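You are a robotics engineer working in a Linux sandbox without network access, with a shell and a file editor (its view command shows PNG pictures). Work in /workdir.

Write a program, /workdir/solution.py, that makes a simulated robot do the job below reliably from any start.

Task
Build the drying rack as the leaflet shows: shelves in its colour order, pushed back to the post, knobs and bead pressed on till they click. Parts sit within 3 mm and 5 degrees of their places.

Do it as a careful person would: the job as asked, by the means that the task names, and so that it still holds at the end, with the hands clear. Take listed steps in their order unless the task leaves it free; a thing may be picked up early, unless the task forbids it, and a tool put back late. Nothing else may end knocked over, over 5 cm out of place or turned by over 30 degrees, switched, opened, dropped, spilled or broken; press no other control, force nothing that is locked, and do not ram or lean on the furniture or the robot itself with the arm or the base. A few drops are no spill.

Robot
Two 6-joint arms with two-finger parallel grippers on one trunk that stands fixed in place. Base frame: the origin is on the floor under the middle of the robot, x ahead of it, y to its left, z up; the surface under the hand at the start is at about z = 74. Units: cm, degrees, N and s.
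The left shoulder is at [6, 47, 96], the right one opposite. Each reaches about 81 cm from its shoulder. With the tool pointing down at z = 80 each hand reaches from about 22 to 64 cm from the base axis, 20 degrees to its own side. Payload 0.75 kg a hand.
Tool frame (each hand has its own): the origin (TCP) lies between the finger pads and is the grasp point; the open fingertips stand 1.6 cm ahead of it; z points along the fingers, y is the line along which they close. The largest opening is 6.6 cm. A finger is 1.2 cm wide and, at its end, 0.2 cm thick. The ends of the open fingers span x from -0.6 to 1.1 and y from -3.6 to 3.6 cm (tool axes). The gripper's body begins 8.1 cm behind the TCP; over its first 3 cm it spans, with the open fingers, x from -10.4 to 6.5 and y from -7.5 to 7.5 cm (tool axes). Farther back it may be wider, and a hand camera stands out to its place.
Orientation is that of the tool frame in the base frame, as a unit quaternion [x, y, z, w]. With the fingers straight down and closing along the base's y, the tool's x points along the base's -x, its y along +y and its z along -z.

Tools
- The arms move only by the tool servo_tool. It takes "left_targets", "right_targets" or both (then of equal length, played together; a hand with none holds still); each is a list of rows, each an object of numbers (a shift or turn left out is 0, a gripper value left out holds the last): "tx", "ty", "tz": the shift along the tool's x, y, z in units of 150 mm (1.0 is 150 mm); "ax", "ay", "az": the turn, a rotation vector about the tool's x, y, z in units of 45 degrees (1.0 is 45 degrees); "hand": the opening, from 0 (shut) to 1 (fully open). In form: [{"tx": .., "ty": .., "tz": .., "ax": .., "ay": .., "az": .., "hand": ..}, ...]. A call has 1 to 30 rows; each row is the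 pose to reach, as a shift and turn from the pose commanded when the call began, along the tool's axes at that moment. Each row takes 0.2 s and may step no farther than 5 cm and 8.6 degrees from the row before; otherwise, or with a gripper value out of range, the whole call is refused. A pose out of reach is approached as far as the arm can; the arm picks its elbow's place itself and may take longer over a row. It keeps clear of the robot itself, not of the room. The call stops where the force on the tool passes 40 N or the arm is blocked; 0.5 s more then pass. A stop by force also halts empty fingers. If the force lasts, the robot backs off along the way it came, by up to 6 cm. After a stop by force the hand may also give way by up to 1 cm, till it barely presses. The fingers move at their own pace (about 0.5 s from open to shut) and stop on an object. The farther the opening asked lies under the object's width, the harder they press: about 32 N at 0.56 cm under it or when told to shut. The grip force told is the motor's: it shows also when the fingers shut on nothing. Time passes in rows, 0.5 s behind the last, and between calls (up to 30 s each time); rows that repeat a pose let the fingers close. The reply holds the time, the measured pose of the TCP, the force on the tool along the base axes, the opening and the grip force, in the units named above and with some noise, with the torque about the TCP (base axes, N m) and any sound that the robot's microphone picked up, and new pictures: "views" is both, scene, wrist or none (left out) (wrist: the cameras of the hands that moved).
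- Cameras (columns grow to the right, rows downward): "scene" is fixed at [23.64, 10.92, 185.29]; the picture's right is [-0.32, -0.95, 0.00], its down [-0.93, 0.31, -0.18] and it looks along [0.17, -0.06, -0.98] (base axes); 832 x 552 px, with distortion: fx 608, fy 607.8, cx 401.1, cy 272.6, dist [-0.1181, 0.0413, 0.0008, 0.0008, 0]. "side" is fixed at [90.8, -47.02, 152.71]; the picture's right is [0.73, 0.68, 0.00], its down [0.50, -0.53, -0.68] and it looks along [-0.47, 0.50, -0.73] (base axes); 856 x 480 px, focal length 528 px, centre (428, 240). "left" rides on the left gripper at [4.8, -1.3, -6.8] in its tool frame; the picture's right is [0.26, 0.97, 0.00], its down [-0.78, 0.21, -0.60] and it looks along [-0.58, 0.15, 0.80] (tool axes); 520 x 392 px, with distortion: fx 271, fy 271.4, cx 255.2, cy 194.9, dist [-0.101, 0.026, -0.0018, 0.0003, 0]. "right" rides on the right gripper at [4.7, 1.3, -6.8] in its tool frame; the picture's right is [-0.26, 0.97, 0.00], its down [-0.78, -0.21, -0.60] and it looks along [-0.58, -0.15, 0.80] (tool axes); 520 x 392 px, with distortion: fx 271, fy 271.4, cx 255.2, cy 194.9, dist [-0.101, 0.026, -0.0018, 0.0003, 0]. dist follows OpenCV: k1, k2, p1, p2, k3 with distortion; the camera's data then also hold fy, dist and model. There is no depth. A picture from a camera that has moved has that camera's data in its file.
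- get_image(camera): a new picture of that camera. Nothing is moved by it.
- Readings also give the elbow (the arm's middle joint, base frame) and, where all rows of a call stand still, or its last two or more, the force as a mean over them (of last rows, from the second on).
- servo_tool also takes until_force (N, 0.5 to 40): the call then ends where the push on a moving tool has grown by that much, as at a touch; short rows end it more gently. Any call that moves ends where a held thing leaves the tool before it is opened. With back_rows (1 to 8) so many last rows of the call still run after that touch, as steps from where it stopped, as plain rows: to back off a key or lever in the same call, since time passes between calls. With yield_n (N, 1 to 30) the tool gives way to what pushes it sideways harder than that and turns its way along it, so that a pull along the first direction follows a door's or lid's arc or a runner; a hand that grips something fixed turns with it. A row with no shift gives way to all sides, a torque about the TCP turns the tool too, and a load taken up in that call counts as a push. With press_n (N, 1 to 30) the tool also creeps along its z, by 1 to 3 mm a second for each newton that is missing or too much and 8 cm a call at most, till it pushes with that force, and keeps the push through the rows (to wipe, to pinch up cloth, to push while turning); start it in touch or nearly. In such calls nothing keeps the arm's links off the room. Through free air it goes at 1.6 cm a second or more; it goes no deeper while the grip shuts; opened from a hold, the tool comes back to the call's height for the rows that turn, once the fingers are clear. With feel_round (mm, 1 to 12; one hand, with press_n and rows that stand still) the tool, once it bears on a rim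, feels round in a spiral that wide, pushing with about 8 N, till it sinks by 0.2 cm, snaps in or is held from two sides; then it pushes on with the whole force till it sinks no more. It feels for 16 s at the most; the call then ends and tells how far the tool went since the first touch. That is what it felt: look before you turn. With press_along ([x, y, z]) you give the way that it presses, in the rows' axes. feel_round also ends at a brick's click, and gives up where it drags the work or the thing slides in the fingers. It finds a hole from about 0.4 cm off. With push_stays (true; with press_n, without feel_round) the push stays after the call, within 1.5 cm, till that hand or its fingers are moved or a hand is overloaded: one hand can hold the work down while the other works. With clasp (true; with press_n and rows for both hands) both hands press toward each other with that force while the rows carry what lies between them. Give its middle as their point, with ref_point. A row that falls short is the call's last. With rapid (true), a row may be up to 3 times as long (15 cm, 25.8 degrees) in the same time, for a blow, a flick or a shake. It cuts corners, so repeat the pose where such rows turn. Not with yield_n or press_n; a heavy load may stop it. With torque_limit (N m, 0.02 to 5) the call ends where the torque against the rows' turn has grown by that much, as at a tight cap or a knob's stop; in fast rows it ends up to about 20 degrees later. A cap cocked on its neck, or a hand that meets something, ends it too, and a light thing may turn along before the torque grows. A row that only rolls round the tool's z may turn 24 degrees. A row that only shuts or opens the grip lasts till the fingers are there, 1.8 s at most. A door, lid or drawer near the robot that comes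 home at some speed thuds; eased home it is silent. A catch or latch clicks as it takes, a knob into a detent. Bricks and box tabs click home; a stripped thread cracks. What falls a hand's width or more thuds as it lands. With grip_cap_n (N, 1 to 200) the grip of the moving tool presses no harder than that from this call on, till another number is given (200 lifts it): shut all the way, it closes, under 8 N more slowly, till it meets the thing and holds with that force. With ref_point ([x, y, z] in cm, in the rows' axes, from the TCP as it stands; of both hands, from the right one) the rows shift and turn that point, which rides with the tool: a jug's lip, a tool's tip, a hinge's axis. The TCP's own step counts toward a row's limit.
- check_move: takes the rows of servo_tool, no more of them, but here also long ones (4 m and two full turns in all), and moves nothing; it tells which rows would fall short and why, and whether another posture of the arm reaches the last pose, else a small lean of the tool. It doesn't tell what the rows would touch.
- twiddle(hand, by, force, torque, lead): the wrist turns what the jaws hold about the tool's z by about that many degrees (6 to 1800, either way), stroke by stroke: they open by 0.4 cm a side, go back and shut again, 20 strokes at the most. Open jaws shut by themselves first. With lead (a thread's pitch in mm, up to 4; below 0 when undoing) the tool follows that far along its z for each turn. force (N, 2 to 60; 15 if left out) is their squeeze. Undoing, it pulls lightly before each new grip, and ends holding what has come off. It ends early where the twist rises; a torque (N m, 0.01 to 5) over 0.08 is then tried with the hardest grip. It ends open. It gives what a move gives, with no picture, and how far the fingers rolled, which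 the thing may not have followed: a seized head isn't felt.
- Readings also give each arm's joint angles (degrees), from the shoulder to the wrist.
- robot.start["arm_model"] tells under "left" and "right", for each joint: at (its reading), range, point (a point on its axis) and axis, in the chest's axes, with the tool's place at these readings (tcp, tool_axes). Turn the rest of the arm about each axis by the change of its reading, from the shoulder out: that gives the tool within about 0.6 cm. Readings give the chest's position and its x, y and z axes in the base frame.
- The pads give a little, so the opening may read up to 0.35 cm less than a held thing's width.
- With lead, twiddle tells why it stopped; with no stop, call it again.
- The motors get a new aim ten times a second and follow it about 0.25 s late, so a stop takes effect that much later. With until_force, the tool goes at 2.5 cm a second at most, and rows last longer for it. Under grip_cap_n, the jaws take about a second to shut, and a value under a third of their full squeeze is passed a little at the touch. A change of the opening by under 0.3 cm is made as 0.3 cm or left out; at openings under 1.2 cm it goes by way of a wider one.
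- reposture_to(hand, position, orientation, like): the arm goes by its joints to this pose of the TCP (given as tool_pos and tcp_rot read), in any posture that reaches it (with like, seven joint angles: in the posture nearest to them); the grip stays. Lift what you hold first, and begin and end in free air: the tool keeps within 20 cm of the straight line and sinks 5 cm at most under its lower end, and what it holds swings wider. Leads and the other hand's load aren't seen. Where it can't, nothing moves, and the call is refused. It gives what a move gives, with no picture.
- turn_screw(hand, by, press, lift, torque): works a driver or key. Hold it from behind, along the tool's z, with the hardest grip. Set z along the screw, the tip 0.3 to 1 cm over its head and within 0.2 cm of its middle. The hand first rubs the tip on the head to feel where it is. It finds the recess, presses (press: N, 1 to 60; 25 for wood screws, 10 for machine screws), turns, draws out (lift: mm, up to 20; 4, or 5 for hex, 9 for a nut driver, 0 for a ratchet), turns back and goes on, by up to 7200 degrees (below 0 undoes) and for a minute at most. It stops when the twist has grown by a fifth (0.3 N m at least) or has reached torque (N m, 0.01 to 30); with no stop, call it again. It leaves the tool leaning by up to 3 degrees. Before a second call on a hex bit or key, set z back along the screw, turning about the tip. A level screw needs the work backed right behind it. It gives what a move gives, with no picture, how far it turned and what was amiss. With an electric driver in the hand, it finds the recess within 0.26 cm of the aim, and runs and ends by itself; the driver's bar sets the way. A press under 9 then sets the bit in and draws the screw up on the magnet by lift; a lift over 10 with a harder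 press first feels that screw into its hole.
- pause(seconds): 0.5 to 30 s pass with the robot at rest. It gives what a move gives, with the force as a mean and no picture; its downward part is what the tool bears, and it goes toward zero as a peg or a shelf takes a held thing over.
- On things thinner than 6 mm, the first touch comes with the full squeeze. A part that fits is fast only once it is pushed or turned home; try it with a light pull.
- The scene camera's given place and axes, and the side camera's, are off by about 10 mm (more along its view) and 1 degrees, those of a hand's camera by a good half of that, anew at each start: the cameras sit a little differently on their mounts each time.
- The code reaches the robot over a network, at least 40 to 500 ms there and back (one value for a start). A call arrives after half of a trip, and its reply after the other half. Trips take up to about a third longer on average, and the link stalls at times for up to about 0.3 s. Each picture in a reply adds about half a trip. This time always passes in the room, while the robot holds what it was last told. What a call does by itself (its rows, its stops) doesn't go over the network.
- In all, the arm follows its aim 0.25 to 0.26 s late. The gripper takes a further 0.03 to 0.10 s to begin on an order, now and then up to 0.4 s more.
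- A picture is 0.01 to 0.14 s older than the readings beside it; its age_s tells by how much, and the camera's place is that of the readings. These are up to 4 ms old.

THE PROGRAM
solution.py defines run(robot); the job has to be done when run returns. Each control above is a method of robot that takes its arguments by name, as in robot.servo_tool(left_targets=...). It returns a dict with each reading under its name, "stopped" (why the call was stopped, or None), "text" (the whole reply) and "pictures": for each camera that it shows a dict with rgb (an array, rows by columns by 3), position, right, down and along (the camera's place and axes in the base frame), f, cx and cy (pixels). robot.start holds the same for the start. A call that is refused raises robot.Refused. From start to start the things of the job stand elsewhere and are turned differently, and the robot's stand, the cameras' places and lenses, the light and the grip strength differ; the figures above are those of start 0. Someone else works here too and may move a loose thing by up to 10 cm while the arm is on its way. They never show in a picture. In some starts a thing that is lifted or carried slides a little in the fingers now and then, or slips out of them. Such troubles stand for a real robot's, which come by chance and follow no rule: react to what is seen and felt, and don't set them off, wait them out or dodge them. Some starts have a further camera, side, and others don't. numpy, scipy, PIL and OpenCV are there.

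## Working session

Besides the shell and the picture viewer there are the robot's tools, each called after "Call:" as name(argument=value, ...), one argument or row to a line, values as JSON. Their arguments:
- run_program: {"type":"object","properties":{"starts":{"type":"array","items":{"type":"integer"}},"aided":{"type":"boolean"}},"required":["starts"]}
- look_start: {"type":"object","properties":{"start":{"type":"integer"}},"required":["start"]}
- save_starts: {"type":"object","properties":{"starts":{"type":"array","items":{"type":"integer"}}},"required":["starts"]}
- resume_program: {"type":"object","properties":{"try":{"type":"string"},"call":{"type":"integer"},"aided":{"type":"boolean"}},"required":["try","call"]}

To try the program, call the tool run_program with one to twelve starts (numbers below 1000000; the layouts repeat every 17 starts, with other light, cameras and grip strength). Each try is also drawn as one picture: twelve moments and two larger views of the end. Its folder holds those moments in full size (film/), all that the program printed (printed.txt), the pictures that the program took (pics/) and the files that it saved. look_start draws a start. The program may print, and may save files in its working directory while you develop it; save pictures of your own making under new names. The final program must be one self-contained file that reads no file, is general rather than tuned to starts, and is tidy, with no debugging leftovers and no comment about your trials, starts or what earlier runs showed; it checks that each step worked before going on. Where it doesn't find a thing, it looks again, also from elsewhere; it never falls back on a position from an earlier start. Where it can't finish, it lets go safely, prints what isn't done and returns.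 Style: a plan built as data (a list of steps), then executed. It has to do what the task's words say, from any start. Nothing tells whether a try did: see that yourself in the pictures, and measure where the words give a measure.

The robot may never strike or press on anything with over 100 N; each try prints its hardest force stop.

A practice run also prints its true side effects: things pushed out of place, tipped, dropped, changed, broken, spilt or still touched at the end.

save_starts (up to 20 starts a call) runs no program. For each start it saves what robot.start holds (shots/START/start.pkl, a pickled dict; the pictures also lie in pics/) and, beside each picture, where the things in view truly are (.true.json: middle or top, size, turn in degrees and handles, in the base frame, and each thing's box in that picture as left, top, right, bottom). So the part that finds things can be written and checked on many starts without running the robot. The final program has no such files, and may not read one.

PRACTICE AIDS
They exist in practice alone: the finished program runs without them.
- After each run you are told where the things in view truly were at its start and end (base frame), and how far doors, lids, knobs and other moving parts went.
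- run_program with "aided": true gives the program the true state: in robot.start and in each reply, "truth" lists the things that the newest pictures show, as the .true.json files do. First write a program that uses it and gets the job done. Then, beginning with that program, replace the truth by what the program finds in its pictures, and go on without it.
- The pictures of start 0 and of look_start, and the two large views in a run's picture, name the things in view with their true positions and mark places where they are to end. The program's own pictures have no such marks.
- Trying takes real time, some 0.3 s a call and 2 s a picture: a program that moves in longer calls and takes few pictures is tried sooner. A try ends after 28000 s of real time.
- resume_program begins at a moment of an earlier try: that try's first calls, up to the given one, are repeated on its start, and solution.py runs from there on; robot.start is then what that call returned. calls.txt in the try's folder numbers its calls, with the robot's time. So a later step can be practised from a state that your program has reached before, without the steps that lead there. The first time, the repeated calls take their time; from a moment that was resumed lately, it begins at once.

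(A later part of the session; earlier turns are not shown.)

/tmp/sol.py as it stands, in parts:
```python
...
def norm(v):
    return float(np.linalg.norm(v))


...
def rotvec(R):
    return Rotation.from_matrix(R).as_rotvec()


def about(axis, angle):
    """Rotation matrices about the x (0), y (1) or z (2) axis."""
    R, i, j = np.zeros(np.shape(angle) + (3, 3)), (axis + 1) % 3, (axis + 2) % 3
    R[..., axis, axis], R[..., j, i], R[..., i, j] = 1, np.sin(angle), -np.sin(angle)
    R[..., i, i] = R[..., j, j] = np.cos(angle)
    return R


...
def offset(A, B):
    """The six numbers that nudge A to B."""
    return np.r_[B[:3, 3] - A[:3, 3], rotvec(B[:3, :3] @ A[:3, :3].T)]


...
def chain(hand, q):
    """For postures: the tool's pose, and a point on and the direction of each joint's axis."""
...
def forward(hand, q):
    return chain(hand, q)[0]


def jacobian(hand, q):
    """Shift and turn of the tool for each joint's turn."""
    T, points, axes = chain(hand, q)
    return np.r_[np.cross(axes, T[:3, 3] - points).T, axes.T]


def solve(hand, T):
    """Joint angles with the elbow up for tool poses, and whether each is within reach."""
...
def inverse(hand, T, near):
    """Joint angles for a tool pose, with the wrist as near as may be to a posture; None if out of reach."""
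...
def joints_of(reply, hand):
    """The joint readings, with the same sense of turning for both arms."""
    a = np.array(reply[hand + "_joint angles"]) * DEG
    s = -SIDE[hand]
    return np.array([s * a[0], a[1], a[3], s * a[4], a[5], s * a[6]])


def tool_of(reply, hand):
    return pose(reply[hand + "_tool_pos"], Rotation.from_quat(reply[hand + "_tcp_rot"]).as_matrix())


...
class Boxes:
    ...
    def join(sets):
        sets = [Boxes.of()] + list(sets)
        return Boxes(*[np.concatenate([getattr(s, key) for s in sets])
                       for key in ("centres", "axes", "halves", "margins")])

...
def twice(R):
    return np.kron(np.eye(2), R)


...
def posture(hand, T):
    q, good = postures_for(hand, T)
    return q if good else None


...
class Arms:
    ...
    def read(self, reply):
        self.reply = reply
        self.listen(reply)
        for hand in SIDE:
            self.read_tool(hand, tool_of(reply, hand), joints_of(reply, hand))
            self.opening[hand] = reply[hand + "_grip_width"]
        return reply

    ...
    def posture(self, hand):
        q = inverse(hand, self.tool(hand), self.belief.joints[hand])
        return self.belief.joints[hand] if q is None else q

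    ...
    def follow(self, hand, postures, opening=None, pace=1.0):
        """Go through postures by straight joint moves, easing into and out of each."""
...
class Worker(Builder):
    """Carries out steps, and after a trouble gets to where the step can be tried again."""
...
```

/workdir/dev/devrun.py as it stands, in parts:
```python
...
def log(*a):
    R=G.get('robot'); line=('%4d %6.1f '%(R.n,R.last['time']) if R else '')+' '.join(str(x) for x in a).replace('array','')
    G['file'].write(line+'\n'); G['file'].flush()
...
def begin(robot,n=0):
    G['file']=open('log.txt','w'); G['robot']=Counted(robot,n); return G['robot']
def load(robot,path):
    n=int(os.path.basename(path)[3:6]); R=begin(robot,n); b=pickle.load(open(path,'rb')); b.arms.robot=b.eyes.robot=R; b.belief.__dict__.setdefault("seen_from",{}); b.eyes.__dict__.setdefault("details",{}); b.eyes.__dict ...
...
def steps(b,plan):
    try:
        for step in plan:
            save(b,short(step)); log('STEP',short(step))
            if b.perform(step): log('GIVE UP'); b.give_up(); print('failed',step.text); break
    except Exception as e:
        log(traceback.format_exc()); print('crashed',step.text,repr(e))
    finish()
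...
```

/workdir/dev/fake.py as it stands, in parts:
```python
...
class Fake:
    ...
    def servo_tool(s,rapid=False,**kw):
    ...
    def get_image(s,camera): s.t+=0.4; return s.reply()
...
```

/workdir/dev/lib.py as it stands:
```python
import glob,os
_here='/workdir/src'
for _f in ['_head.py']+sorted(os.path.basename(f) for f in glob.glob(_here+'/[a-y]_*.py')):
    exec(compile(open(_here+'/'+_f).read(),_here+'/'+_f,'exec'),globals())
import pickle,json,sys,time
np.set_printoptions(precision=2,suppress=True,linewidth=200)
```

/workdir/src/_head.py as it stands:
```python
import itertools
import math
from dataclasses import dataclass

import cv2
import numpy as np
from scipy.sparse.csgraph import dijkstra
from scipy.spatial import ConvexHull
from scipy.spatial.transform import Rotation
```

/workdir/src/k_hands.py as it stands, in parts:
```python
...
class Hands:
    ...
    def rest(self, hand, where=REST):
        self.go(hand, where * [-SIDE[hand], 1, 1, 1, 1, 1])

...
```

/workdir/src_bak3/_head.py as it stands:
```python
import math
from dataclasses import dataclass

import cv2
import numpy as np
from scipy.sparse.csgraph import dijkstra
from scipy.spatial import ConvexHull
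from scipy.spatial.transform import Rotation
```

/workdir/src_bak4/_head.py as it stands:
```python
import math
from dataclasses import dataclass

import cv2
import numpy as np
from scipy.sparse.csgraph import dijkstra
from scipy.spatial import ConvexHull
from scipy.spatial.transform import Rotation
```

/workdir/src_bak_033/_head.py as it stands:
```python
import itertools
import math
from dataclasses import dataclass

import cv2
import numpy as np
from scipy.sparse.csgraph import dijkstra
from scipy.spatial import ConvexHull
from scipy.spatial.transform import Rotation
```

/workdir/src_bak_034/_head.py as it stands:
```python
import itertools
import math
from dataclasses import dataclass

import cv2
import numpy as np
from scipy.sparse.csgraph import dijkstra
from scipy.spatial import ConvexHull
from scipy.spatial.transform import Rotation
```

```bash
cd /workdir; cut -c12- runs/037_start58/log.txt | sed 's/, / /g' | cut -c1-100; cut -c12- runs/037_start57/log.txt | sed 's/, / /g' | cut -c1-60 | awk 'NR%1==0' | tail -56
```

```text
 lead [ 0.1   0.91 -0.27 -0.03 -0.09  0.07] tool [ 51.27   0.49 101.87]
 0   0.04 [0.007 0.028 -0.069 0.003 0.041 -0.007] [-5.0 4.3 0.2]
 0   0.08 [0.069 0.109 -0.232 -0.075 0.16 0.21] [-1.1 0.2 1.5]
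 0   0.12 [0.069 0.109 -0.232 -0.075 0.16 0.21] [-0.4 -1.0 1.7]
 0   0.16 [0.126 0.104 -0.225 -0.055 0.154 0.093] [-4.2 3.6 -0.6]
 0   0.20 [0.219 0.046 -0.119 -0.125 0.031 0.231] [-4.5 4.1 0.2]
 0   0.24 [0.33 0.123 -0.22 -0.182 0.196 0.322] [-10.6 8.2 -3.2]
 0   0.28 [0.431 0.028 -0.002 -0.256 -0.032 0.405] [-7.4 5.4 -1.4]
 0   0.32 [0.466 0.101 -0.183 -0.149 0.111 0.468] [-0.7 0.2 1.3]
 0   0.36 [0.466 0.101 -0.183 -0.149 0.111 0.468] [-1.7 1.1 0.8]
 0   0.40 [0.466 0.099 -0.159 -0.153 0.091 0.476] [-7.6 6.3 -2.6]
 0   0.36 [0.466 0.099 -0.159 -0.153 0.091 0.476] [-7.9 6.9 -1.4]
 0   0.32 [0.466 0.096 -0.135 -0.157 0.071 0.484] [-11.1 9.3 -3.8]
 0   0.28 [0.466 0.096 -0.135 -0.157 0.071 0.484] [-11.0 8.8 -4.0]
 0   0.24 [0.458 0.12 -0.197 -0.145 0.105 0.461] [-1.1 0.8 1.8]
 0   0.20 [0.458 0.12 -0.197 -0.145 0.105 0.461] [0.0 -0.1 1.2]
 0   0.16 [0.49 0.09 -0.112 -0.283 0.033 0.451] [-6.0 5.8 -1.2]
 0   0.12 [0.49 0.09 -0.112 -0.283 0.033 0.451] [-6.2 5.7 -1.7]
 0   0.08 [0.49 0.09 -0.112 -0.283 0.033 0.451] [-5.3 6.9 -1.4]
 0   0.04 [0.346 0.086 -0.096 -0.213 0.01 0.392] [0.0 1.2 1.5]
 0   0.00 [0.286 0.059 0.049 -0.197 -0.12 0.369] [3.4 -2.0 4.0]
 4   0.06 [0.286 0.059 0.049 -0.197 -0.12 0.369] [3.8 -3.1 3.4]
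 4   0.12 [0.291 0.168 -0.186 -0.172 0.109 0.308] [4.0 -3.0 2.8]
 4   0.18 [0.256 0.181 -0.397 -0.062 0.623 0.051] [-11.3 9.4 -4.2]
 4   0.24 [0.256 0.181 -0.397 -0.062 0.623 0.051] [-9.8 8.6 -3.9]
 4   0.30 [0.263 0.206 -0.442 -0.063 0.644 0.051] [0.6 0.3 1.5]
 4   0.36 [0.263 0.206 -0.442 -0.063 0.644 0.051] [0.1 0.7 2.0]
 4   0.42 [0.263 0.206 -0.442 -0.063 0.644 0.051] [-0.1 -0.8 2.3]
 4   0.48 [0.263 0.206 -0.442 -0.063 0.644 0.051] [0.7 0.3 2.0]
 4   0.54 [0.256 0.181 -0.397 -0.062 0.623 0.051] [0.4 0.7 1.9]
 4   0.60 [0.241 0.183 -0.283 -0.197 0.513 0.103] [3.6 -2.3 3.5]
 4   0.54 [0.187 0.278 -0.296 -0.006 0.643 -0.079] [4.2 -3.5 2.8]
 4   0.48 [0.187 0.278 -0.296 -0.006 0.643 -0.079] [4.4 -3.6 3.6]
 4   0.42 [0.187 0.278 -0.296 -0.006 0.643 -0.079] [3.9 -2.8 2.7]
 4   0.36 [0.239 0.246 -0.54 -0.171 0.839 0.102] [-10.9 9.1 -2.7]
 4   0.30 [0.239 0.246 -0.54 -0.171 0.839 0.102] [-11.0 8.3 -3.7]
 4   0.24 [0.194 0.206 -0.48 -0.011 0.767 -0.056] [-5.8 5.3 -1.6]
 4   0.18 [0.194 0.206 -0.48 -0.011 0.767 -0.056] [-4.9 6.6 -1.0]
 4   0.12 [0.194 0.206 -0.48 -0.011 0.767 -0.056] [-5.7 5.1 -2.8]
 4   0.06 [0.194 0.206 -0.48 -0.011 0.767 -0.056] [-1.4 1.7 0.6]
 4   0.00 [0.194 0.206 -0.48 -0.011 0.767 -0.056] [-2.0 1.1 0.6]
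 2   0.12 [0.188 0.145 -0.35 -0.024 0.592 -0.018] [3.3 -1.7 2.6]
 2   0.24 [0.201 0.234 -0.453 -0.029 0.609 -0.009] [2.7 -1.9 2.9]
 2   0.36 [0.201 0.234 -0.453 -0.029 0.609 -0.009] [2.2 -1.5 2.1]
 2   0.48 [0.223 0.175 0.209 -0.141 0.153 0.212] [3.6 -2.3 3.4]
 2   0.60 [0.217 0.317 0.329 0.03 0.139 0.057] [1.5 -0.7 2.2]
 2   0.72 [0.138 0.294 0.373 0.019 0.116 0.157] [3.8 -3.4 2.1]
 2   0.84 [0.128 0.292 1.07 0.011 -0.231 0.07] [5.0 -4.5 2.3]
 2   0.96 [0.125 0.426 0.848 0.198 0.328 -0.069] [-8.2 8.4 -3.4]
 2   1.08 [0.125 0.428 0.825 0.201 0.348 -0.077] [-3.9 3.7 -0.9]
 2   1.20 [0.108 0.273 1.168 0.183 -0.088 -0.08] [4.9 -3.5 3.0]
 2   1.08 [0.108 0.273 1.168 0.183 -0.088 -0.08] [-0.2 0.2 1.1]
 2   0.96 [0.108 0.273 1.168 0.183 -0.088 -0.08] [-3.7 3.3 -1.7]
 2   0.84 [0.13 0.315 0.532 0.181 0.493 -0.002] [-9.0 8.5 -3.8]
 2   0.72 [0.155 0.338 0.208 -0.035 0.687 -0.008] [-10.3 8.7 -4.3]
 2   0.60 [0.153 0.282 0.607 -0.147 0.024 0.262] [-0.2 0.1 0.4]
 2   0.48 [0.153 0.282 0.607 -0.147 0.024 0.262] [-5.9 5.6 -2.0]
 2   0.36 [0.16 0.2 0.459 -0.156 0.123 0.294] [-9.6 9.9 -2.8]
 2   0.24 [0.16 0.2 0.459 -0.156 0.123 0.294] [-10.5 7.8 -5.0]
 2   0.12 [0.133 0.238 -0.315 -0.145 0.6 0.066] [-10.4 9.2 -2.9]
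 2   0.00 [0.12 0.477 -0.936 -0.073 0.959 -0.085] [-11.3 8.3 -3.9]
 1   0.30 [0.097 0.507 -0.771 0.037 0.511 -0.118] [1.4 -0.3 3.0]
 1   0.60 [0.136 0.652 -0.401 -0.071 0.142 0.09] [1.9 -1.7 3.1]
 1   0.90 [0.122 0.718 -0.322 -0.044 0.121 0.02] [1.9 -0.6 3.7]
 1  -0.10 [0.121 0.738 -0.242 -0.056 0.135 0.034] [5.4 -3.9 2.1]
 1  -1.10 [0.068 0.543 0.333 0.087 -0.27 -0.094] [3.6 -2.6 -1.6]
 1  -2.10 [0.11 0.22 -0.199 0.103 0.24 -0.029] [7.9 -6.3 0.6]
 1  -2.60 [0.138 -0.603 0.093 -0.049 -0.17 0.082] [9.2 -8.1 1.6]
 1  -3.10 [0.114 -0.798 -0.095 -0.086 0.298 -0.075] [6.6 -6.0 0.3]
 1  -2.10 [0.141 -0.766 -0.244 -0.142 0.332 0.111] [-1.0 -0.5 -1.9]
 1  -1.10 [0.12 -0.797 0.34 -0.144 -0.217 0.35] [3.0 -1.6 1.6]
 1  -0.10 [0.09 -0.369 0.339 -0.109 -0.03 0.285] [-9.8 9.0 -3.9]
 1   0.20 [0.114 -0.197 0.412 -0.162 -0.147 0.381] [-8.0 6.5 -2.3]
 1   0.50 [0.149 0.21 -0.135 -0.285 0.254 0.445] [-0.6 0.9 2.3]
 1   0.80 [0.122 0.682 -0.181 -0.052 0.238 0.017] [-6.1 5.3 -1.3]
 0   0.04 [0.303 0.146 -0.314 0.036 0.082 -0.005] [-6.1 5.3 
 0   0.00 [0.196 0.238 -0.527 -0.017 0.313 -0.06] [-4.8 3.7 
 4   0.06 [0.196 0.238 -0.527 -0.017 0.313 -0.06] [-5.1 4.5 
 4   0.12 [0.196 0.238 -0.527 -0.017 0.313 -0.06] [-3.5 4.2 
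 4   0.18 [0.106 0.199 -0.246 -0.002 0.055 -0.079] [4.2 -2.9
 4   0.24 [0.106 0.199 -0.246 -0.002 0.055 -0.079] [4.1 -2.7
 4   0.30 [0.088 0.336 -0.613 -0.012 0.651 0.042] [-11.5 9.3
 4   0.36 [0.088 0.336 -0.613 -0.012 0.651 0.042] [-11.6 10.
 4   0.42 [0.088 0.336 -0.613 -0.012 0.651 0.042] [-11.1 10.
 4   0.48 [0.088 0.336 -0.613 -0.012 0.651 0.042] [-11.3 9.2
 4   0.54 [0.09 0.362 -0.667 -0.076 0.731 0.305] [0.2 -0.2 2
 4   0.60 [0.105 0.319 -0.331 -0.113 0.531 0.308] [3.3 -3.5 
 4   0.54 [0.105 0.319 -0.331 -0.113 0.531 0.308] [-0.3 0.4 
 4   0.48 [0.105 0.319 -0.331 -0.113 0.531 0.308] [-0.8 0.0 
 4   0.42 [0.097 0.34 -0.37 -0.105 0.545 0.294] [-10.4 8.6 -
 4   0.36 [0.097 0.34 -0.37 -0.105 0.545 0.294] [-10.5 9.1 -
 4   0.30 [0.09 0.366 -0.78 -0.044 0.802 0.179] [-11.7 9.8 -
 4   0.24 [0.09 0.366 -0.78 -0.044 0.802 0.179] [-11.4 9.8 -
 4   0.18 [0.116 0.426 -0.908 -0.15 0.594 0.066] [0.3 0.1 3.
 4   0.12 [0.116 0.426 -0.908 -0.15 0.594 0.066] [-0.4 0.3 1
 4   0.06 [0.116 0.424 -0.885 -0.154 0.574 0.072] [-0.7 0.9 
 4   0.00 [0.116 0.424 -0.885 -0.154 0.574 0.072] [-0.1 0.6 
 2   0.12 [0.141 0.499 -0.899 -0.14 0.535 0.033] [3.5 -2.0 3
 2   0.24 [0.13 0.445 -0.343 -0.158 0.141 -0.01] [4.2 -3.1 3
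 2   0.36 [0.101 0.365 0.01 -0.064 -0.241 0.037] [4.8 -3.6 3
 2   0.48 [0.095 0.391 -0.315 0.037 0.383 -0.21] [-6.6 4.7 -
 2   0.60 [0.084 0.49 -0.454 0.052 0.528 -0.253] [2.9 -1.7 3
 2   0.72 [0.066 0.349 0.402 0.115 -0.043 -0.174] [4.1 -3.9 
 2   0.84 [0.066 0.349 0.402 0.115 -0.043 -0.174] [3.4 -2.4 
 2   0.96 [0.116 0.46 0.489 -0.068 -0.107 -0.04] [3.8 -4.1 3
 2   1.08 [0.109 0.46 0.493 -0.027 0.369 -0.115] [-9.7 9.0 -
 2   1.20 [0.109 0.46 0.493 -0.027 0.369 -0.115] [-6.0 4.8 -
 2   1.08 [0.109 0.46 0.493 -0.027 0.369 -0.115] [-9.1 7.7 -
 2   0.96 [0.102 0.436 0.537 -0.026 0.348 -0.117] [-5.4 4.2 
 2   0.84 [0.105 0.416 0.406 0.004 0.242 -0.218] [-11.2 8.6 
 2   0.72 [0.114 0.562 -0.332 -0.084 0.835 -0.195] [-5.3 4.8
 2   0.60 [0.109 0.504 -0.248 -0.088 0.699 -0.174] [-11.2 9.
 2   0.48 [0.082 0.413 -0.114 -0.068 0.509 -0.263] [-10.0 8.
 2   0.36 [0.117 0.341 -0.061 -0.179 -0.034 0.035] [4.1 -2.8
 2   0.24 [0.09 0.47 -0.351 -0.008 0.219 -0.096] [-10.3 8.6 
 2   0.12 [0.09 0.47 -0.351 -0.008 0.219 -0.096] [-10.0 8.4 
 2   0.00 [0.115 0.476 -0.744 -0.089 0.491 -0.149] [-11.0 9.
 1   0.30 [0.096 0.469 -0.731 -0.015 0.278 0.019] [1.9 -0.8 
 1   0.60 [0.097 0.672 -0.81 -0.028 0.377 0.024] [-1.5 1.3 2
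 1   0.90 [0.109 0.678 -0.421 -0.05 -0.126 0.007] [2.0 -2.2 
 1  -0.10 [0.102 0.896 -0.843 -0.021 0.318 -0.012] [-2.4 1.9
 1  -1.10 [0.104 0.799 -0.63 -0.04 0.207 0.028] [5.3 -4.2 -1
 1  -2.10 [0.099 0.375 -0.418 -0.162 0.039 0.032] [4.9 -4.6 
 1  -2.60 [0.129 -0.152 -0.411 -0.323 0.23 0.243] [8.5 -8.0 
 1  -3.10 [0.143 -0.548 -0.128 -0.235 0.108 0.316] [4.7 -4.2
 1  -2.10 [0.164 -0.522 -0.199 -0.533 0.042 0.488] [10.9 -8.
 1  -1.10 [0.231 -0.468 0.536 -0.394 0.117 0.316] [-6.1 4.8 
 1  -0.10 [0.224 -0.573 0.634 -0.658 -0.206 0.748] [1.7 -2.4
 1   0.20 [0.23 -0.112 0.222 -0.401 0.077 0.329] [-9.9 8.0 -
 1   0.50 [0.244 0.164 0.243 -0.449 0.016 0.407] [-4.3 4.3 0
 1   0.80 [0.235 0.581 0.304 -0.472 -0.104 0.416] [-8.5 6.9 
```

```bash
cd /workdir; cat > dev/x20.py <<'E'
from devrun import *
def run(robot):
    R=begin(robot); b=Worker(R); arms=b.arms; hand='left'
    b.fixed=[FURNITURE]
    b.rest('right',ASIDE)
    q=np.array([-41,39,46,-18,61,41])*DEG
    arms.follow(hand,[arms.posture(hand),q-np.array([0,8,0,0,0,0])*DEG,q])
    cmd=b.belief.joints[hand]+arms.lead[hand].now
    out=[]
    def go(j,d,rows=2):
        nonlocal cmd
        new=cmd.copy(); new[j]+=d*DEG
        D=inv(forward(hand,cmd))@forward(hand,new); w=rotvec(D[:3,:3])
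        row=dict(zip(("tx","ty","tz","ax","ay","az"),map(float,np.r_[D[:3,3]/15,w/(45*DEG)])))
        r=arms.read(R.servo_tool(left_targets=[row]*rows)); cmd=new
        out.append((j,cmd.copy(),row,{k:v for k,v in r.items() if k!='pictures'}))
    for _ in range(6): go(0,0)
    for j,d,n in((0,0.04,12),(4,0.06,12),(0,0.25,4),(4,0.3,4),(2,0.3,5)):
        for s in(1,-1):
            for _ in range(n): go(j,s*d)
    for d in(0.3,0.3,0.3,-1,-1,-1,-0.5,-0.5,1,1,1,0.3,0.3,0.3): go(1,d)
    p=R.get_image(camera='left')['pictures']['left']; log({k:v for k,v in p.items() if k!='rgb'})
    pickle.dump(out,open('steps.pkl','wb'))
E
```

```text
(no output)
```

Call:
run_program(
  starts=[58],
)

```text
start 58: the program ran to its end; ended at 132 s after 97 calls; force stops 0; side effects: none; picture: runs/038_start58/film.png
truly, at the start (base frame, cm): rack base middle [54.6, -2.6, 75.0], turned -92.0 degrees; side panel middle [54.6, 39.6, 85.4], turned -88.0 degrees; side panel middle [54.0, -44.1, 85.4], turned 90.0 degrees; stop post middle [52.0, 15.9, 82.1], turned -88.0 degrees; yoke middle [56.8, -30.0, 76.0], turned -90.0 degrees; handle rod middle [58.3, 24.5, 76.1], turned 2.0 degrees; slatted shelf middle [35.2, 14.3, 75.5], turned -3.0 degrees; slatted shelf middle [38.8, -42.9, 75.5], turned -157.0 degrees; slatted shelf middle [38.6, 34.7, 75.5], turned 148.0 degrees; slatted shelf middle [37.2, -24.7, 75.5], turned -90.0 degrees; end bead middle [50.1, -20.5, 75.7], turned -180.0 degrees; shelf knob middle [52.6, 27.7, 75.5], turned -98.0 degrees; shelf knob middle [50.3, -16.0, 75.2], turned -6.0 degrees; shelf knob middle [58.6, 36.1, 75.5], turned -66.0 degrees; shelf knob middle [50.0, -36.0, 75.5], turned 90.0 degrees; rack board middle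 [45.1, 27.1, 75.1], turned -88.0 degrees
truly, at the end (base frame, cm): rack base middle [54.6, -2.6, 75.0], turned -92.0 degrees; side panel middle [54.6, 39.6, 85.4], turned -88.0 degrees; side panel middle [54.0, -44.1, 85.4], turned 90.0 degrees; stop post middle [52.0, 15.9, 82.1], turned -88.0 degrees; yoke middle [56.8, -30.0, 76.0], turned -90.0 degrees; handle rod middle [58.3, 24.5, 76.1], turned 2.0 degrees; slatted shelf middle [35.2, 14.3, 75.5], turned -3.0 degrees; slatted shelf middle [38.8, -42.9, 75.5], turned -157.0 degrees; slatted shelf middle [38.6, 34.7, 75.5], turned 148.0 degrees; slatted shelf middle [37.2, -24.7, 75.5], turned -90.0 degrees; end bead middle [50.1, -20.5, 75.7], turned -180.0 degrees; shelf knob middle [52.6, 27.7, 75.5], turned -98.0 degrees; shelf knob middle [50.3, -16.0, 75.2], turned -6.0 degrees; shelf knob middle [58.6, 36.1, 75.5], turned -66.0 degrees; shelf knob middle [50.0, -36.0, 75.5], turned 90.0 degrees; leaflet middle [80.5, 4.0, 87.3], turned -87.0 degrees
```

```bash
cd /workdir; cat runs/038_start58/log.txt | cut -c1-700; cat > dev/t50.py <<'E'
from lib import *
from scipy.optimize import least_squares
out=pickle.load(open(sys.argv[1]+'/steps.pkl','rb')); hand='left'
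print(out[0][3]['text'][:900])
def fine(r):
    T=tool_of(r,hand); e=np.array(r[hand+'_elbow'])
    def f(q):
        F,P,_=chain(hand,q); d=offset(F,T)
        return np.r_[d[:3]/0.003,d[3:]/(0.033*DEG),(P[2]-e)/0.003]
    s=least_squares(f,joints_of(r,hand)); return s.x,s.fun
q0=fine(out[0][3])[0]; c0=out[0][1]
for j,c,row,r in out:
    q,res=fine(r); F=np.r_[r.get('left_mean force',r['left_contact_force']),np.array(r['left_moment'])*100]
    tau=jacobian(hand,q).T@F
    print(j,'%5.2f'%((c-c0)[j]/DEG),' '.join('%5.2f'%v for v in (q-q0)/DEG),'|',' '.join('%5.2f'%v for v in -tau/STIFFNESS/DEG),'| %.1f'%norm(res))
E
cd dev; python t50.py ../runs/038_start58
```

```text
  97  130.8 {'position': ([ 48.06,   7.74, 103.66]), 'right': ([ 0.9 ,  0.44, -0.05]), 'down': ([ 0.16, -0.22,  0.96]), 'along': ([ 0.41, -0.87, -0.27]), 'f': 271.0, 'cx': 255.2, 'cy': 194.9, 'fy': 271.4, 'dist': ([-0.1 ,  0.03, -0.  ,  0.  ,  0.  ]), 'model': 'radial', 'age_s': 0.032}
time: 8.8
left_tool_pos: [51.27, 0.52, 101.84]
left_tcp_rot: [0.594, 0.736, -0.155, 0.286]
left_contact_force: [-6.9, 5.9, -0.9]
left_mean force: [-7.18, 5.54, -1.47]
left_moment: [0.09, 0.01, 0.0]
left_grip_width: 6.6
left_gripper_force: 0.0
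left_joint angles: [40.9, 39.7, 0.0, 45.9, 18.3, 60.8, -41.1]
left_elbow: [23.89, 31.39, 115.31]
right_tool_pos: [7.08, -18.29, 103.52]
right_tcp_rot: [-0.694, 0.719, 0.019, 0.03]
right_contact_force: [1.5, 6.9, 3.5]
right_mean force: [0.88, 7.62, 2.95]
right_moment: [-0.22, -0.04, 0.04]
right_grip_width: 6.6
right_gripper_force: 0.1
right_joint angles: [88.4, -15.9, 0.0, 111.7, -0.8, 80.3, 0.5]
right_elbow: [5.9, -49.5, 126.51]
left joints allow a turn about the tool's z of: [130.0, -210.0]
chest position: [-0.0, -0.0, 95.99]
chest axes: [[1.0, 0.0, 0.0], [0.0, 1.0, 0.0], [0.0, 0.0, 1.0]]
0  0.00  0.00  0.00  0.00  0.00  0.00  0.00 |  0.37 -0.13 -0.49 -0.01 -0.83 -0.05 | 13.6
0  0.00 -0.00  0.00  0.01 -0.02 -0.03  0.01 |  0.25 -0.14 -0.49 -0.04 -0.82  0.01 | 13.0
0  0.00 -0.00  0.00  0.01 -0.02 -0.03  0.01 |  0.34 -0.10 -0.46 -0.03 -0.81 -0.11 | 13.0
0  0.00 -0.00  0.00  0.01 -0.02 -0.03  0.01 |  0.32 -0.06 -0.44  0.01 -0.79  0.01 | 13.0
0  0.00 -0.00  0.00  0.01 -0.02 -0.03  0.01 |  0.30 -0.10 -0.46 -0.01 -0.81  0.00 | 13.0
0  0.00 -0.00  0.00  0.01 -0.02 -0.03  0.01 |  0.24 -0.11 -0.48 -0.03 -0.83  0.03 | 13.0
0  0.04  0.01  0.00  0.01 -0.10 -0.01  0.18 |  0.39 -0.01 -0.40  0.04 -0.78  0.05 | 16.4
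0  0.08  0.28  0.02  0.09 -0.85 -0.04  0.76 |  0.45  0.01 -0.34  0.08 -0.65 -0.10 | 10.4
0  0.12  0.28  0.02  0.09 -0.85 -0.04  0.76 |  0.38 -0.12 -0.38  0.02 -0.62 -0.04 | 10.4
0  0.16  0.30  0.02  0.04 -0.74 -0.03  0.70 |  0.28 -0.18 -0.50 -0.05 -0.78 -0.04 | 8.4
0  0.20  0.30  0.02  0.10 -0.73 -0.17  0.71 |  0.32 -0.44 -0.89 -0.16 -1.26 -0.07 | 8.2
0  0.24  0.32  0.02  0.06 -0.54 -0.14  0.63 |  0.47 -0.23 -0.61  0.01 -0.95 -0.06 | 9.0
0  0.28  0.51  0.13 -0.19 -0.76  0.21  0.85 |  0.48 -0.37 -0.78 -0.06 -1.13 -0.11 | 27.8
0  0.32  0.51  0.13 -0.19 -0.76  0.21  0.85 |  0.37 -0.31 -0.75 -0.09 -1.12 -0.06 | 27.8
0  0.36  0.65  0.04  0.05 -0.96 -0.02  0.94 |  0.08 -0.45 -0.83 -0.26 -1.13 -0.15 | 8.3
0  0.40  0.62  0.16 -0.13 -0.78  0.03  0.81 |  0.73 -0.49 -0.94  0.03 -1.33  0.13 | 20.0
0  0.44  0.82  0.25 -0.44 -1.03  0.43  1.03 |  0.28 -0.36 -0.84 -0.16 -1.23  0.02 | 8.9
0  0.48  0.82  0.25 -0.43 -1.06  0.40  1.04 |  0.57 -0.27 -0.75 -0.03 -1.16 -0.17 | 9.1
0  0.44  0.82  0.25 -0.43 -1.08  0.40  1.21 |  0.31 -0.10 -0.32  0.02 -0.54  0.02 | 8.1
0  0.40  0.82  0.25 -0.42 -1.10  0.37  1.22 |  0.12  0.20  0.09  0.10 -0.04 -0.05 | 8.4
0  0.36  0.82  0.25 -0.42 -1.10  0.37  1.22 | -0.01  0.29  0.16  0.02  0.04 -0.08 | 8.4
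0  0.32  0.82  0.25 -0.42 -1.10  0.37  1.22 |  0.06 -0.13 -0.37 -0.08 -0.59 -0.03 | 8.4
0  0.28  0.82  0.26 -0.06 -1.09  0.06  1.15 | -0.21  0.51  0.49  0.08  0.45  0.04 | 8.0
0  0.24  0.65  0.21 -0.02 -0.81  0.01  0.96 |  0.04  0.00 -0.27 -0.05 -0.49 -0.07 | 14.6
0  0.20  0.65  0.21 -0.02 -0.81  0.01  0.96 |  0.08 -0.12 -0.33 -0.02 -0.49  0.07 | 14.6
0  0.16  0.65  0.21 -0.02 -0.81  0.01  0.96 | -0.02 -0.25 -0.45 -0.08 -0.61  0.16 | 14.6
0  0.12  0.51  0.27 -0.14 -0.72  0.10  0.92 | -0.13  0.25  0.17  0.04  0.06  0.03 | 3.7
0  0.08  0.51  0.27 -0.14 -0.72  0.10  0.92 | -0.16  0.46  0.37  0.08  0.26 -0.07 | 3.7
0  0.04  0.32  0.48 -1.00 -0.28  0.69  0.44 |  0.20 -0.35 -0.81 -0.12 -1.20  0.02 | 8.9
0  0.00  0.28  0.48 -0.94 -0.60  0.65  0.58 |  0.21 -0.41 -0.79 -0.09 -1.12  0.08 | 9.2
4  0.06  0.28  0.48 -0.94 -0.60  0.65  0.58 |  0.14 -0.02 -0.23  0.01 -0.42 -0.01 | 9.2
4  0.12  0.28  0.48 -0.94 -0.60  0.65  0.58 | -0.04  0.07 -0.12 -0.06 -0.28 -0.04 | 9.2
4  0.18  0.29  0.48 -0.23 -0.58  0.35  0.47 |  0.02  0.05  0.09  0.02  0.11 -0.01 | 8.2
4  0.24  0.29  0.48 -0.23 -0.58  0.35  0.47 | -0.24 -0.12 -0.26 -0.16 -0.38 -0.01 | 8.2
4  0.30  0.29  0.48 -0.23 -0.58  0.35  0.47 |  0.02  0.07 -0.12 -0.02 -0.30 -0.05 | 8.2
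4  0.36  0.29  0.48 -0.23 -0.58  0.35  0.47 |  0.08 -0.20 -0.28 -0.05 -0.36 -0.01 | 8.2
4  0.42  0.29  0.48 -0.27 -0.47  0.51  0.50 |  0.22 -0.15 -0.34  0.01 -0.47  0.02 | 8.3
4  0.48  0.28  0.48 -0.27 -0.49  0.48  0.51 | -0.10  0.25  0.24  0.05  0.24 -0.01 | 8.6
4  0.54  0.29  0.48 -0.16 -0.47  0.52  0.61 | -0.22  0.31  0.44 -0.01  0.57 -0.06 | 7.9
4  0.60  0.29  0.48 -0.16 -0.47  0.52  0.61 | -0.21  0.23  0.44  0.04  0.62  0.01 | 7.9
4  0.66  0.29  0.48  0.11 -0.90  0.74  0.98 |  0.14 -0.12 -0.28 -0.05 -0.40 -0.06 | 7.7
4  0.72  0.29  0.48  0.11 -0.90  0.74  0.98 |  0.01 -0.12 -0.26 -0.09 -0.35  0.01 | 7.7
4  0.66  0.29  0.48  0.01 -0.91  0.87  0.95 |  0.21 -0.48 -0.81 -0.17 -1.08 -0.01 | 8.4
4  0.60  0.29  0.48  0.01 -0.91  0.87  0.95 |  0.27 -0.42 -0.76 -0.11 -1.04 -0.03 | 8.4
4  0.54  0.29  0.48 -0.56 -0.92  1.15  1.06 |  0.79 -0.51 -0.90  0.07 -1.25  0.02 | 7.9
4  0.48  0.29  0.48 -0.56 -0.92  1.15  1.06 |  0.49 -0.24 -0.74 -0.02 -1.17 -0.02 | 7.9
4  0.42  0.29  0.48 -0.56 -0.92  1.15  1.06 |  0.35 -0.28 -0.58 -0.03 -0.85 -0.06 | 7.9
4  0.36  0.29  0.48 -0.56 -0.92  1.15  1.06 |  0.40 -0.28 -0.54  0.00 -0.78 -0.01 | 7.9
4  0.30  0.29  0.48 -0.28 -0.91  0.38  0.97 | -0.13  0.58  0.60  0.17  0.60  0.10 | 7.7
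4  0.24  0.29  0.48 -0.28 -0.91  0.38  0.97 | -0.03  0.31  0.42  0.10  0.48 -0.08 | 7.7
4  0.18  0.29  0.48 -0.29 -0.89  0.41  0.96 |  0.19  0.06 -0.03  0.12 -0.12  0.07 | 7.6
4  0.12  0.29  0.48 -0.29 -0.89  0.41  0.96 |  0.10 -0.09 -0.12  0.03 -0.16 -0.03 | 7.6
4  0.06  0.30  0.48 -0.28 -0.93  0.40  0.87 |  0.14 -0.26 -0.50 -0.06 -0.72 -0.05 | 7.5
4  0.00  0.30  0.48 -0.28 -0.93  0.40  0.87 |  0.08 -0.12 -0.38 -0.05 -0.60  0.01 | 7.5
0  0.25  0.50  0.42 -0.60 -0.73  0.59  0.81 |  0.65 -0.57 -0.93 -0.03 -1.26  0.01 | 10.4
0  0.50  0.65  0.54 -1.00 -0.19  0.95  0.41 |  0.35 -0.36 -0.85 -0.05 -1.27 -0.04 | 12.9
0  0.75  0.97  0.49 -0.86 -0.74  0.76  0.67 |  0.04  0.24  0.04  0.01 -0.17 -0.06 | 5.6
0  1.00  1.14  0.42 -0.69 -0.57  0.50  0.71 |  0.47 -0.14 -0.37  0.11 -0.60  0.01 | 16.3
0  0.75  1.11  0.42 -0.68 -0.45  0.44  0.39 |  0.17 -0.15 -0.44 -0.01 -0.69  0.07 | 17.1
0  0.50  0.95  0.49 -0.84 -0.77  0.50  0.69 | -0.15  0.36  0.33  0.02  0.28  0.03 | 3.2
0  0.25  0.66  0.49 -0.77 -0.81  0.32  0.59 |  0.13 -0.04 -0.43 -0.02 -0.77  0.04 | 0.3
0  0.00  0.29  0.46 -0.52 -0.59  0.31  0.56 | -0.34  0.44  0.46  0.05  0.45  0.05 | 6.8
4  0.30  0.28  0.46 -0.34 -0.54  0.17  0.51 | -0.26  0.25  0.22 -0.02  0.23  0.07 | 7.2
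4  0.60  0.28  0.46 -0.56 -0.62  1.08  0.63 |  0.11  0.23 -0.01  0.02 -0.21 -0.08 | 7.0
4  0.90  0.28  0.46 -0.33 -0.65  1.10  0.75 |  0.22  0.41  0.43  0.21  0.42 -0.02 | 6.9
4  1.20  0.28  0.46 -0.34 -0.52  1.17  0.70 | -0.05  0.23  0.13  0.04  0.07  0.00 | 7.0
4  0.90  0.28  0.46 -0.35 -0.68  1.23  0.74 | -0.01  0.17  0.08 -0.02 -0.03 -0.08 | 7.2
4  0.60  0.28  0.46 -0.60 -0.65  1.39  0.67 |  0.25 -0.48 -0.90 -0.19 -1.26 -0.19 | 7.3
4  0.30  0.28  0.46 -0.56 -0.72  0.63  0.61 | -0.14  0.47  0.49  0.14  0.47  0.04 | 7.3
4  0.00  0.28  0.46 -0.97 -0.58  0.94  0.39 |  0.35 -0.45 -0.88 -0.09 -1.25 -0.11 | 7.4
2  0.30  0.27  0.46 -0.49 -0.55  0.60  0.37 | -0.21  0.39  0.41  0.01  0.40 -0.07 | 8.6
2  0.60  0.27  0.47  0.76 -0.63 -0.19  0.62 | -0.10  0.37  0.52  0.08  0.62 -0.14 | 9.7
2  0.90  0.28  0.46  0.78 -0.85 -0.03  0.58 |  0.36 -0.07 -0.23  0.07 -0.36  0.01 | 7.4
2  1.20  0.27  0.46  0.71 -0.75  0.28  0.59 |  0.29 -0.23 -0.59 -0.00 -0.86  0.09 | 8.0
2  1.50  0.28  0.46  0.70 -0.73  0.31  0.65 | -0.05  0.31  0.34  0.12  0.35  0.03 | 8.1
2  1.20  0.28  0.46  0.43 -0.67  0.70  0.70 |  0.26 -0.28 -0.74 -0.02 -1.10  0.17 | 6.9
2  0.90  0.27  0.46  0.28 -0.67  0.41  0.73 |  0.31  0.20  0.09  0.14 -0.06 -0.07 | 8.3
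2  0.60  0.27  0.46  0.02 -0.74  0.51  0.77 |  0.46 -0.40 -0.80 -0.03 -1.14  0.00 | 7.7
2  0.30  0.28  0.46 -0.46 -0.73  0.64  0.82 |  0.15  0.14 -0.03  0.02 -0.22  0.01 | 7.4
2  0.00  0.28  0.46 -0.41 -0.75  0.50  0.87 |  0.35 -0.43 -0.73 -0.07 -0.98  0.05 | 7.6
1  0.30  0.28  0.46 -0.24 -0.77  0.23  1.02 |  0.06  0.37  0.40  0.10  0.37 -0.13 | 7.1
1  0.60  0.29  0.63 -0.38 -0.67  0.34  0.57 |  0.08  0.18 -0.08  0.08 -0.31  0.11 | 27.9
1  0.90  0.30  0.79 -0.29 -0.72  0.29  0.69 |  0.13  0.21 -0.06  0.04 -0.29 -0.01 | 20.5
1 -0.10  0.29  0.92 -0.36 -0.69  0.35  0.63 |  0.05 -0.15 -0.15 -0.06 -0.12 -0.09 | 6.3
1 -1.10  0.23  0.79 -0.24 -0.56  0.36  0.50 |  0.47 -0.63 -0.52  0.02 -0.45 -0.05 | 12.6
1 -2.10  0.14  0.72 -0.70 -0.31  0.66  0.37 | -0.15 -0.63 -0.32 -0.22 -0.04 -0.09 | 7.8
1 -2.60  0.27  0.46 -1.20 -0.75  0.91  0.56 | -0.03 -0.75 -0.42 -0.17 -0.11  0.01 | 6.1
1 -3.10  0.33 -0.28 -1.15 -0.90  0.84  0.73 | -0.43 -0.06  0.40 -0.10  0.84  0.04 | 13.2
1 -2.10  0.32 -0.29 -0.90 -1.12  0.59  0.88 | -0.13  0.37  0.72  0.11  1.01 -0.04 | 14.5
1 -1.10  0.32 -0.28 -0.43 -0.73  0.19  0.69 | -0.07 -0.23 -0.31 -0.16 -0.35 -0.07 | 14.2
1 -0.10  0.30  0.03 -0.53 -0.67  0.47  0.63 | -0.06 -0.12 -0.52 -0.17 -0.87 -0.06 | 8.3
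1  0.20  0.25  0.48 -0.65 -0.42  0.47  0.44 |  0.21 -0.31 -0.73 -0.15 -1.07 -0.08 | 3.7
1  0.50  0.29  0.95 -0.89 -0.64  0.74  0.65 |  0.57 -0.50 -0.93 -0.04 -1.32 -0.09 | 7.0
1  0.80  0.28  0.95 -0.82 -0.66  0.40  0.61 | -0.38  0.44  0.35 -0.09  0.25 -0.15 | 4.5
```

```bash
cd /workdir/dev; cat > t51.py <<'E'
from lib import *
out=pickle.load(open(sys.argv[1]+'/steps.pkl','rb')); hand='left'
T0=tool_of(out[0][3],hand); C0=forward(hand,out[0][1]); c0=out[0][1]; R=about(2,c0[0]).T; e0=np.array(out[0][3]['left_elbow'])
f=lambda v,k=2:' '.join(('%5.'+str(k)+'f')%x for x in v)
for j,c,row,r in out[5:54]:
    d=twice(R)@offset(T0,tool_of(r,hand))*[1,1,1,57.3,57.3,57.3]; dc=twice(R)@offset(C0,forward(hand,c))*[1,1,1,57.3,57.3,57.3]
    print(j,f(dc),'|',f(d),'|',f(R@(r['left_elbow']-e0)),'|',f(np.array(r['left_joint angles'])[[0,1,3,4,5,6]],1))
E
python t51.py ../runs/038_start58
```

```text
0  0.00  0.00  0.00  0.00  0.00  0.00 |  0.01 -0.01  0.00  0.00  0.00  0.00 |  0.00  0.00  0.00 |  40.9  39.7  45.9  18.3  60.8 -41.1
0  0.00  0.05  0.00  0.00  0.00  0.04 | -0.00 -0.01  0.00 -0.06 -0.03 -0.19 |  0.00  0.00  0.00 |  40.9  39.7  45.9  18.3  60.8 -41.2
0  0.01  0.09  0.00  0.00  0.00  0.08 |  0.01  0.06  0.00  0.01 -0.14 -0.05 |  0.02  0.15  0.00 |  40.9  39.7  45.9  18.4  60.8 -41.2
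0  0.01  0.14  0.00 -0.00 -0.00  0.12 |  0.01  0.06  0.00  0.01 -0.14 -0.05 |  0.02  0.15  0.00 |  40.9  39.7  45.9  18.4  60.8 -41.2
0  0.02  0.18  0.00  0.00  0.00  0.16 |  0.02  0.11  0.02  0.01 -0.14 -0.05 |  0.02  0.15  0.00 |  40.8  39.7  45.9  18.4  60.8 -41.3
0  0.02  0.23  0.00  0.00  0.00  0.20 |  0.05  0.12  0.00  0.01 -0.14 -0.05 |  0.02  0.15  0.00 |  40.8  39.8  45.8  18.4  60.8 -41.3
0  0.02  0.27  0.00  0.00 -0.00  0.24 |  0.06  0.21  0.01  0.01 -0.14 -0.05 |  0.02  0.15  0.00 |  40.7  39.8  45.8  18.4  60.8 -41.4
0  0.03  0.32  0.00  0.00  0.00  0.28 |  0.04  0.34  0.02  0.01 -0.14 -0.05 |  0.10  0.23 -0.01 |  40.6  39.8  45.8  18.5  60.8 -41.5
0  0.03  0.36  0.00  0.00  0.00  0.32 |  0.04  0.34  0.02  0.01 -0.14 -0.05 |  0.10  0.23 -0.01 |  40.6  39.8  45.8  18.5  60.8 -41.5
0  0.03  0.41  0.00  0.00  0.00  0.36 |  0.05  0.44  0.01 -0.03 -0.12  0.10 |  0.02  0.30 -0.01 |  40.4  39.8  45.8  18.6  60.9 -41.6
0  0.04  0.45  0.00  0.00  0.00  0.40 |  0.09  0.46 -0.02 -0.03 -0.12  0.10 | -0.00  0.28 -0.11 |  40.4  39.9  45.6  18.6  61.0 -41.6
0  0.04  0.50  0.00  0.00  0.00  0.44 |  0.07  0.59  0.05 -0.03 -0.12  0.10 |  0.09  0.37 -0.10 |  40.3  39.9  45.4  18.6  61.1 -41.6
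0  0.04  0.54  0.00  0.00  0.00  0.48 |  0.08  0.58  0.05 -0.03 -0.12  0.10 |  0.09  0.37 -0.10 |  40.3  39.9  45.4  18.6  61.1 -41.6
0  0.04  0.50  0.00  0.00  0.00  0.44 |  0.08  0.58  0.05  0.01 -0.14 -0.05 |  0.09  0.37 -0.10 |  40.3  39.9  45.4  18.6  61.1 -41.7
0  0.04  0.45  0.00  0.00  0.00  0.40 |  0.08  0.58  0.05  0.01 -0.14 -0.05 |  0.09  0.37 -0.10 |  40.3  39.9  45.4  18.6  61.2 -41.7
0  0.03  0.41  0.00  0.00  0.00  0.36 |  0.08  0.58  0.05  0.01 -0.14 -0.05 |  0.09  0.37 -0.10 |  40.3  39.9  45.4  18.6  61.2 -41.7
0  0.03  0.36  0.00  0.00  0.00  0.32 |  0.08  0.58  0.05  0.01 -0.14 -0.05 |  0.09  0.37 -0.10 |  40.3  39.9  45.4  18.6  61.1 -41.7
0  0.03  0.32  0.00  0.00  0.00  0.28 |  0.09  0.60 -0.15 -0.04 -0.01  0.08 |  0.09  0.37 -0.10 |  40.3  40.0  45.7  18.6  60.9 -41.7
0  0.02  0.27  0.00  0.00 -0.00  0.24 |  0.08  0.49 -0.15  0.00  0.00  0.00 |  0.03  0.29 -0.12 |  40.4  39.9  45.7  18.6  60.9 -41.6
0  0.02  0.23  0.00  0.00  0.00  0.20 |  0.08  0.49 -0.15  0.00  0.00  0.00 |  0.03  0.29 -0.12 |  40.4  39.9  45.7  18.6  60.9 -41.6
0  0.02  0.18  0.00  0.00  0.00  0.16 |  0.08  0.49 -0.15  0.00  0.00  0.00 |  0.03  0.29 -0.12 |  40.4  39.9  45.7  18.6  60.9 -41.6
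0  0.01  0.14  0.00 -0.00 -0.00  0.12 |  0.08  0.36 -0.16  0.04  0.08 -0.17 |  0.08  0.23 -0.12 |  40.5  40.0  45.7  18.6  60.9 -41.6
0  0.01  0.09  0.00  0.00  0.00  0.08 |  0.08  0.36 -0.16  0.04  0.08 -0.17 |  0.08  0.23 -0.12 |  40.5  40.0  45.7  18.6  60.9 -41.6
0  0.00  0.05  0.00  0.00  0.00  0.04 |  0.11  0.24  0.07  0.15 -0.02 -0.12 |  0.14  0.15 -0.22 |  40.7  40.1  45.0  18.3  61.3 -41.2
0  0.00  0.00  0.00  0.00  0.00  0.00 |  0.10  0.10  0.06  0.15 -0.02 -0.12 |  0.14  0.15 -0.22 |  40.8  40.1  45.0  18.2  61.3 -41.1
4 -0.02 -0.00 -0.01  0.00  0.06 -0.02 |  0.10  0.10  0.06  0.15 -0.02 -0.12 |  0.14  0.15 -0.22 |  40.8  40.1  45.0  18.2  61.3 -41.1
4 -0.04 -0.01 -0.02  0.00  0.11 -0.04 |  0.10  0.10  0.06  0.15 -0.02 -0.12 |  0.14  0.15 -0.22 |  40.8  40.1  45.0  18.2  61.3 -41.1
4 -0.05 -0.01 -0.03  0.00  0.17 -0.06 |  0.02  0.13 -0.39  0.09  0.47  0.03 |  0.14  0.15 -0.22 |  40.8  40.1  45.7  18.2  61.0 -41.2
4 -0.07 -0.01 -0.04  0.00  0.23 -0.08 |  0.02  0.13 -0.39  0.09  0.47  0.03 |  0.14  0.15 -0.22 |  40.8  40.1  45.7  18.2  61.0 -41.2
4 -0.09 -0.02 -0.05  0.01  0.28 -0.09 |  0.02  0.13 -0.39  0.09  0.47  0.03 |  0.14  0.15 -0.22 |  40.8  40.1  45.7  18.2  61.0 -41.2
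4 -0.11 -0.02 -0.07  0.01  0.34 -0.11 |  0.02  0.13 -0.39  0.09  0.47  0.03 |  0.14  0.15 -0.22 |  40.8  40.1  45.7  18.2  61.0 -41.2
4 -0.12 -0.02 -0.08  0.01  0.40 -0.13 | -0.01  0.15 -0.40  0.23  0.59 -0.04 |  0.14  0.15 -0.22 |  40.8  40.1  45.6  18.0  61.3 -41.1
4 -0.14 -0.03 -0.09  0.01  0.46 -0.15 | -0.00  0.14 -0.40  0.23  0.59 -0.04 |  0.14  0.15 -0.22 |  40.8  40.1  45.6  18.0  61.3 -41.1
4 -0.16 -0.03 -0.10  0.01  0.51 -0.17 | -0.04  0.15 -0.48  0.26  0.71 -0.14 |  0.14  0.15 -0.22 |  40.8  40.2  45.7  18.0  61.3 -41.1
4 -0.18 -0.03 -0.11  0.01  0.57 -0.19 | -0.04  0.15 -0.48  0.26  0.71 -0.14 |  0.14  0.15 -0.22 |  40.8  40.2  45.7  18.0  61.3 -41.1
4 -0.19 -0.04 -0.12  0.01  0.63 -0.21 | -0.18  0.02 -0.67  0.00  1.00 -0.53 |  0.14  0.15 -0.22 |  40.8  40.1  46.0  18.5  61.4 -41.6
4 -0.21 -0.04 -0.13  0.01  0.68 -0.23 | -0.18  0.02 -0.67  0.00  1.00 -0.53 |  0.14  0.15 -0.22 |  40.8  40.1  46.0  18.5  61.4 -41.6
4 -0.19 -0.04 -0.12  0.01  0.63 -0.21 | -0.19  0.01 -0.62  0.00  1.00 -0.53 |  0.14  0.15 -0.22 |  40.8  40.1  45.9  18.6  61.5 -41.6
4 -0.18 -0.03 -0.11  0.01  0.57 -0.19 | -0.19  0.01 -0.62  0.00  1.00 -0.53 |  0.14  0.15 -0.22 |  40.8  40.1  45.9  18.6  61.5 -41.6
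4 -0.16 -0.03 -0.10  0.01  0.51 -0.17 | -0.14 -0.01 -0.27  0.06  0.72 -0.71 |  0.14  0.15 -0.22 |  40.8  40.1  45.4  18.6  61.9 -41.6
4 -0.14 -0.03 -0.09  0.01  0.46 -0.15 | -0.14 -0.01 -0.27  0.06  0.72 -0.71 |  0.14  0.15 -0.22 |  40.8  40.1  45.4  18.6  61.9 -41.6
4 -0.12 -0.02 -0.08  0.01  0.40 -0.13 | -0.14 -0.01 -0.27  0.06  0.72 -0.71 |  0.14  0.15 -0.22 |  40.8  40.1  45.3  18.5  61.9 -41.6
4 -0.11 -0.02 -0.07  0.01  0.34 -0.11 | -0.14 -0.01 -0.27  0.06  0.72 -0.71 |  0.14  0.15 -0.22 |  40.8  40.1  45.3  18.5  61.9 -41.6
4 -0.09 -0.02 -0.05  0.01  0.28 -0.09 |  0.02  0.03 -0.33 -0.00  0.31 -0.41 |  0.14  0.15 -0.22 |  40.8  40.2  45.6  18.5  61.2 -41.6
4 -0.07 -0.01 -0.04  0.00  0.23 -0.08 |  0.02  0.03 -0.33 -0.00  0.31 -0.41 |  0.14  0.15 -0.22 |  40.8  40.2  45.6  18.5  61.2 -41.6
4 -0.05 -0.01 -0.03  0.00  0.17 -0.06 |  0.02  0.04 -0.33 -0.00  0.31 -0.41 |  0.14  0.15 -0.22 |  40.8  40.1  45.6  18.5  61.2 -41.6
4 -0.04 -0.01 -0.02  0.00  0.11 -0.04 |  0.02  0.04 -0.33 -0.00  0.31 -0.41 |  0.14  0.15 -0.22 |  40.8  40.1  45.6  18.5  61.2 -41.6
4 -0.02 -0.00 -0.01  0.00  0.06 -0.02 |  0.02  0.04 -0.33 -0.15  0.30 -0.36 |  0.14  0.15 -0.22 |  40.8  40.1  45.6  18.5  61.1 -41.5
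4  0.00  0.00  0.00  0.00  0.00  0.00 |  0.02  0.04 -0.33 -0.15  0.30 -0.36 |  0.14  0.15 -0.22 |  40.8  40.1  45.6  18.5  61.1 -41.5
```

```bash
cd /workdir/dev; cat > t52.py <<'E'
from lib import *
out=pickle.load(open(sys.argv[1]+'/steps.pkl','rb')); hand='left'
C=np.array([forward(hand,c) for j,c,row,r in out]); 
Q=np.array([joints_of(r,hand) for j,c,row,r in out]); Q2=np.array([inverse(hand,tool_of(r,hand),joints_of(r,hand)) for j,c,row,r in out]); Q=(Q*2+Q2)/3
F=np.array([r['left_mean force'] for j,c,row,r in out]); M=np.array([r['left_moment'] for j,c,row,r in out])
def score(T):
    q=solve(hand,T)[0]; X=np.c_[q-Q,np.ones(len(Q))]
    w=np.linalg.lstsq(X,F,rcond=None)[0]; return np.sqrt(np.mean((X@w-F)**2,0)),w
print('none',score(C)[0],F.std(0))
for g in (0.05,0.1,0.15,0.2):
    best=[]
    for o in itertools.product(np.arange(0,g,g/12),repeat=3):
        T=C.copy(); T[:,:3,3]=np.round((T[:,:3,3]+o)/g)*g-o
        best.append((norm(score(T)[0]),o))
    best.sort(); print(g,[(round(s,2),np.round(o,3)) for s,o in best[:3]],best[len(best)//2][0])
E
python t52.py ../runs/038_start58
```

```text
Traceback (most recent call last):
  File "/workdir/dev/t52.py", line 5, in <module>
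    F=np.array([r['left_mean force'] for j,c,row,r in out]); M=np.array([r['left_moment'] for j,c,row,r in out])
                ~^^^^^^^^^^^^^^^^^^^
KeyError: 'left_mean force'
```

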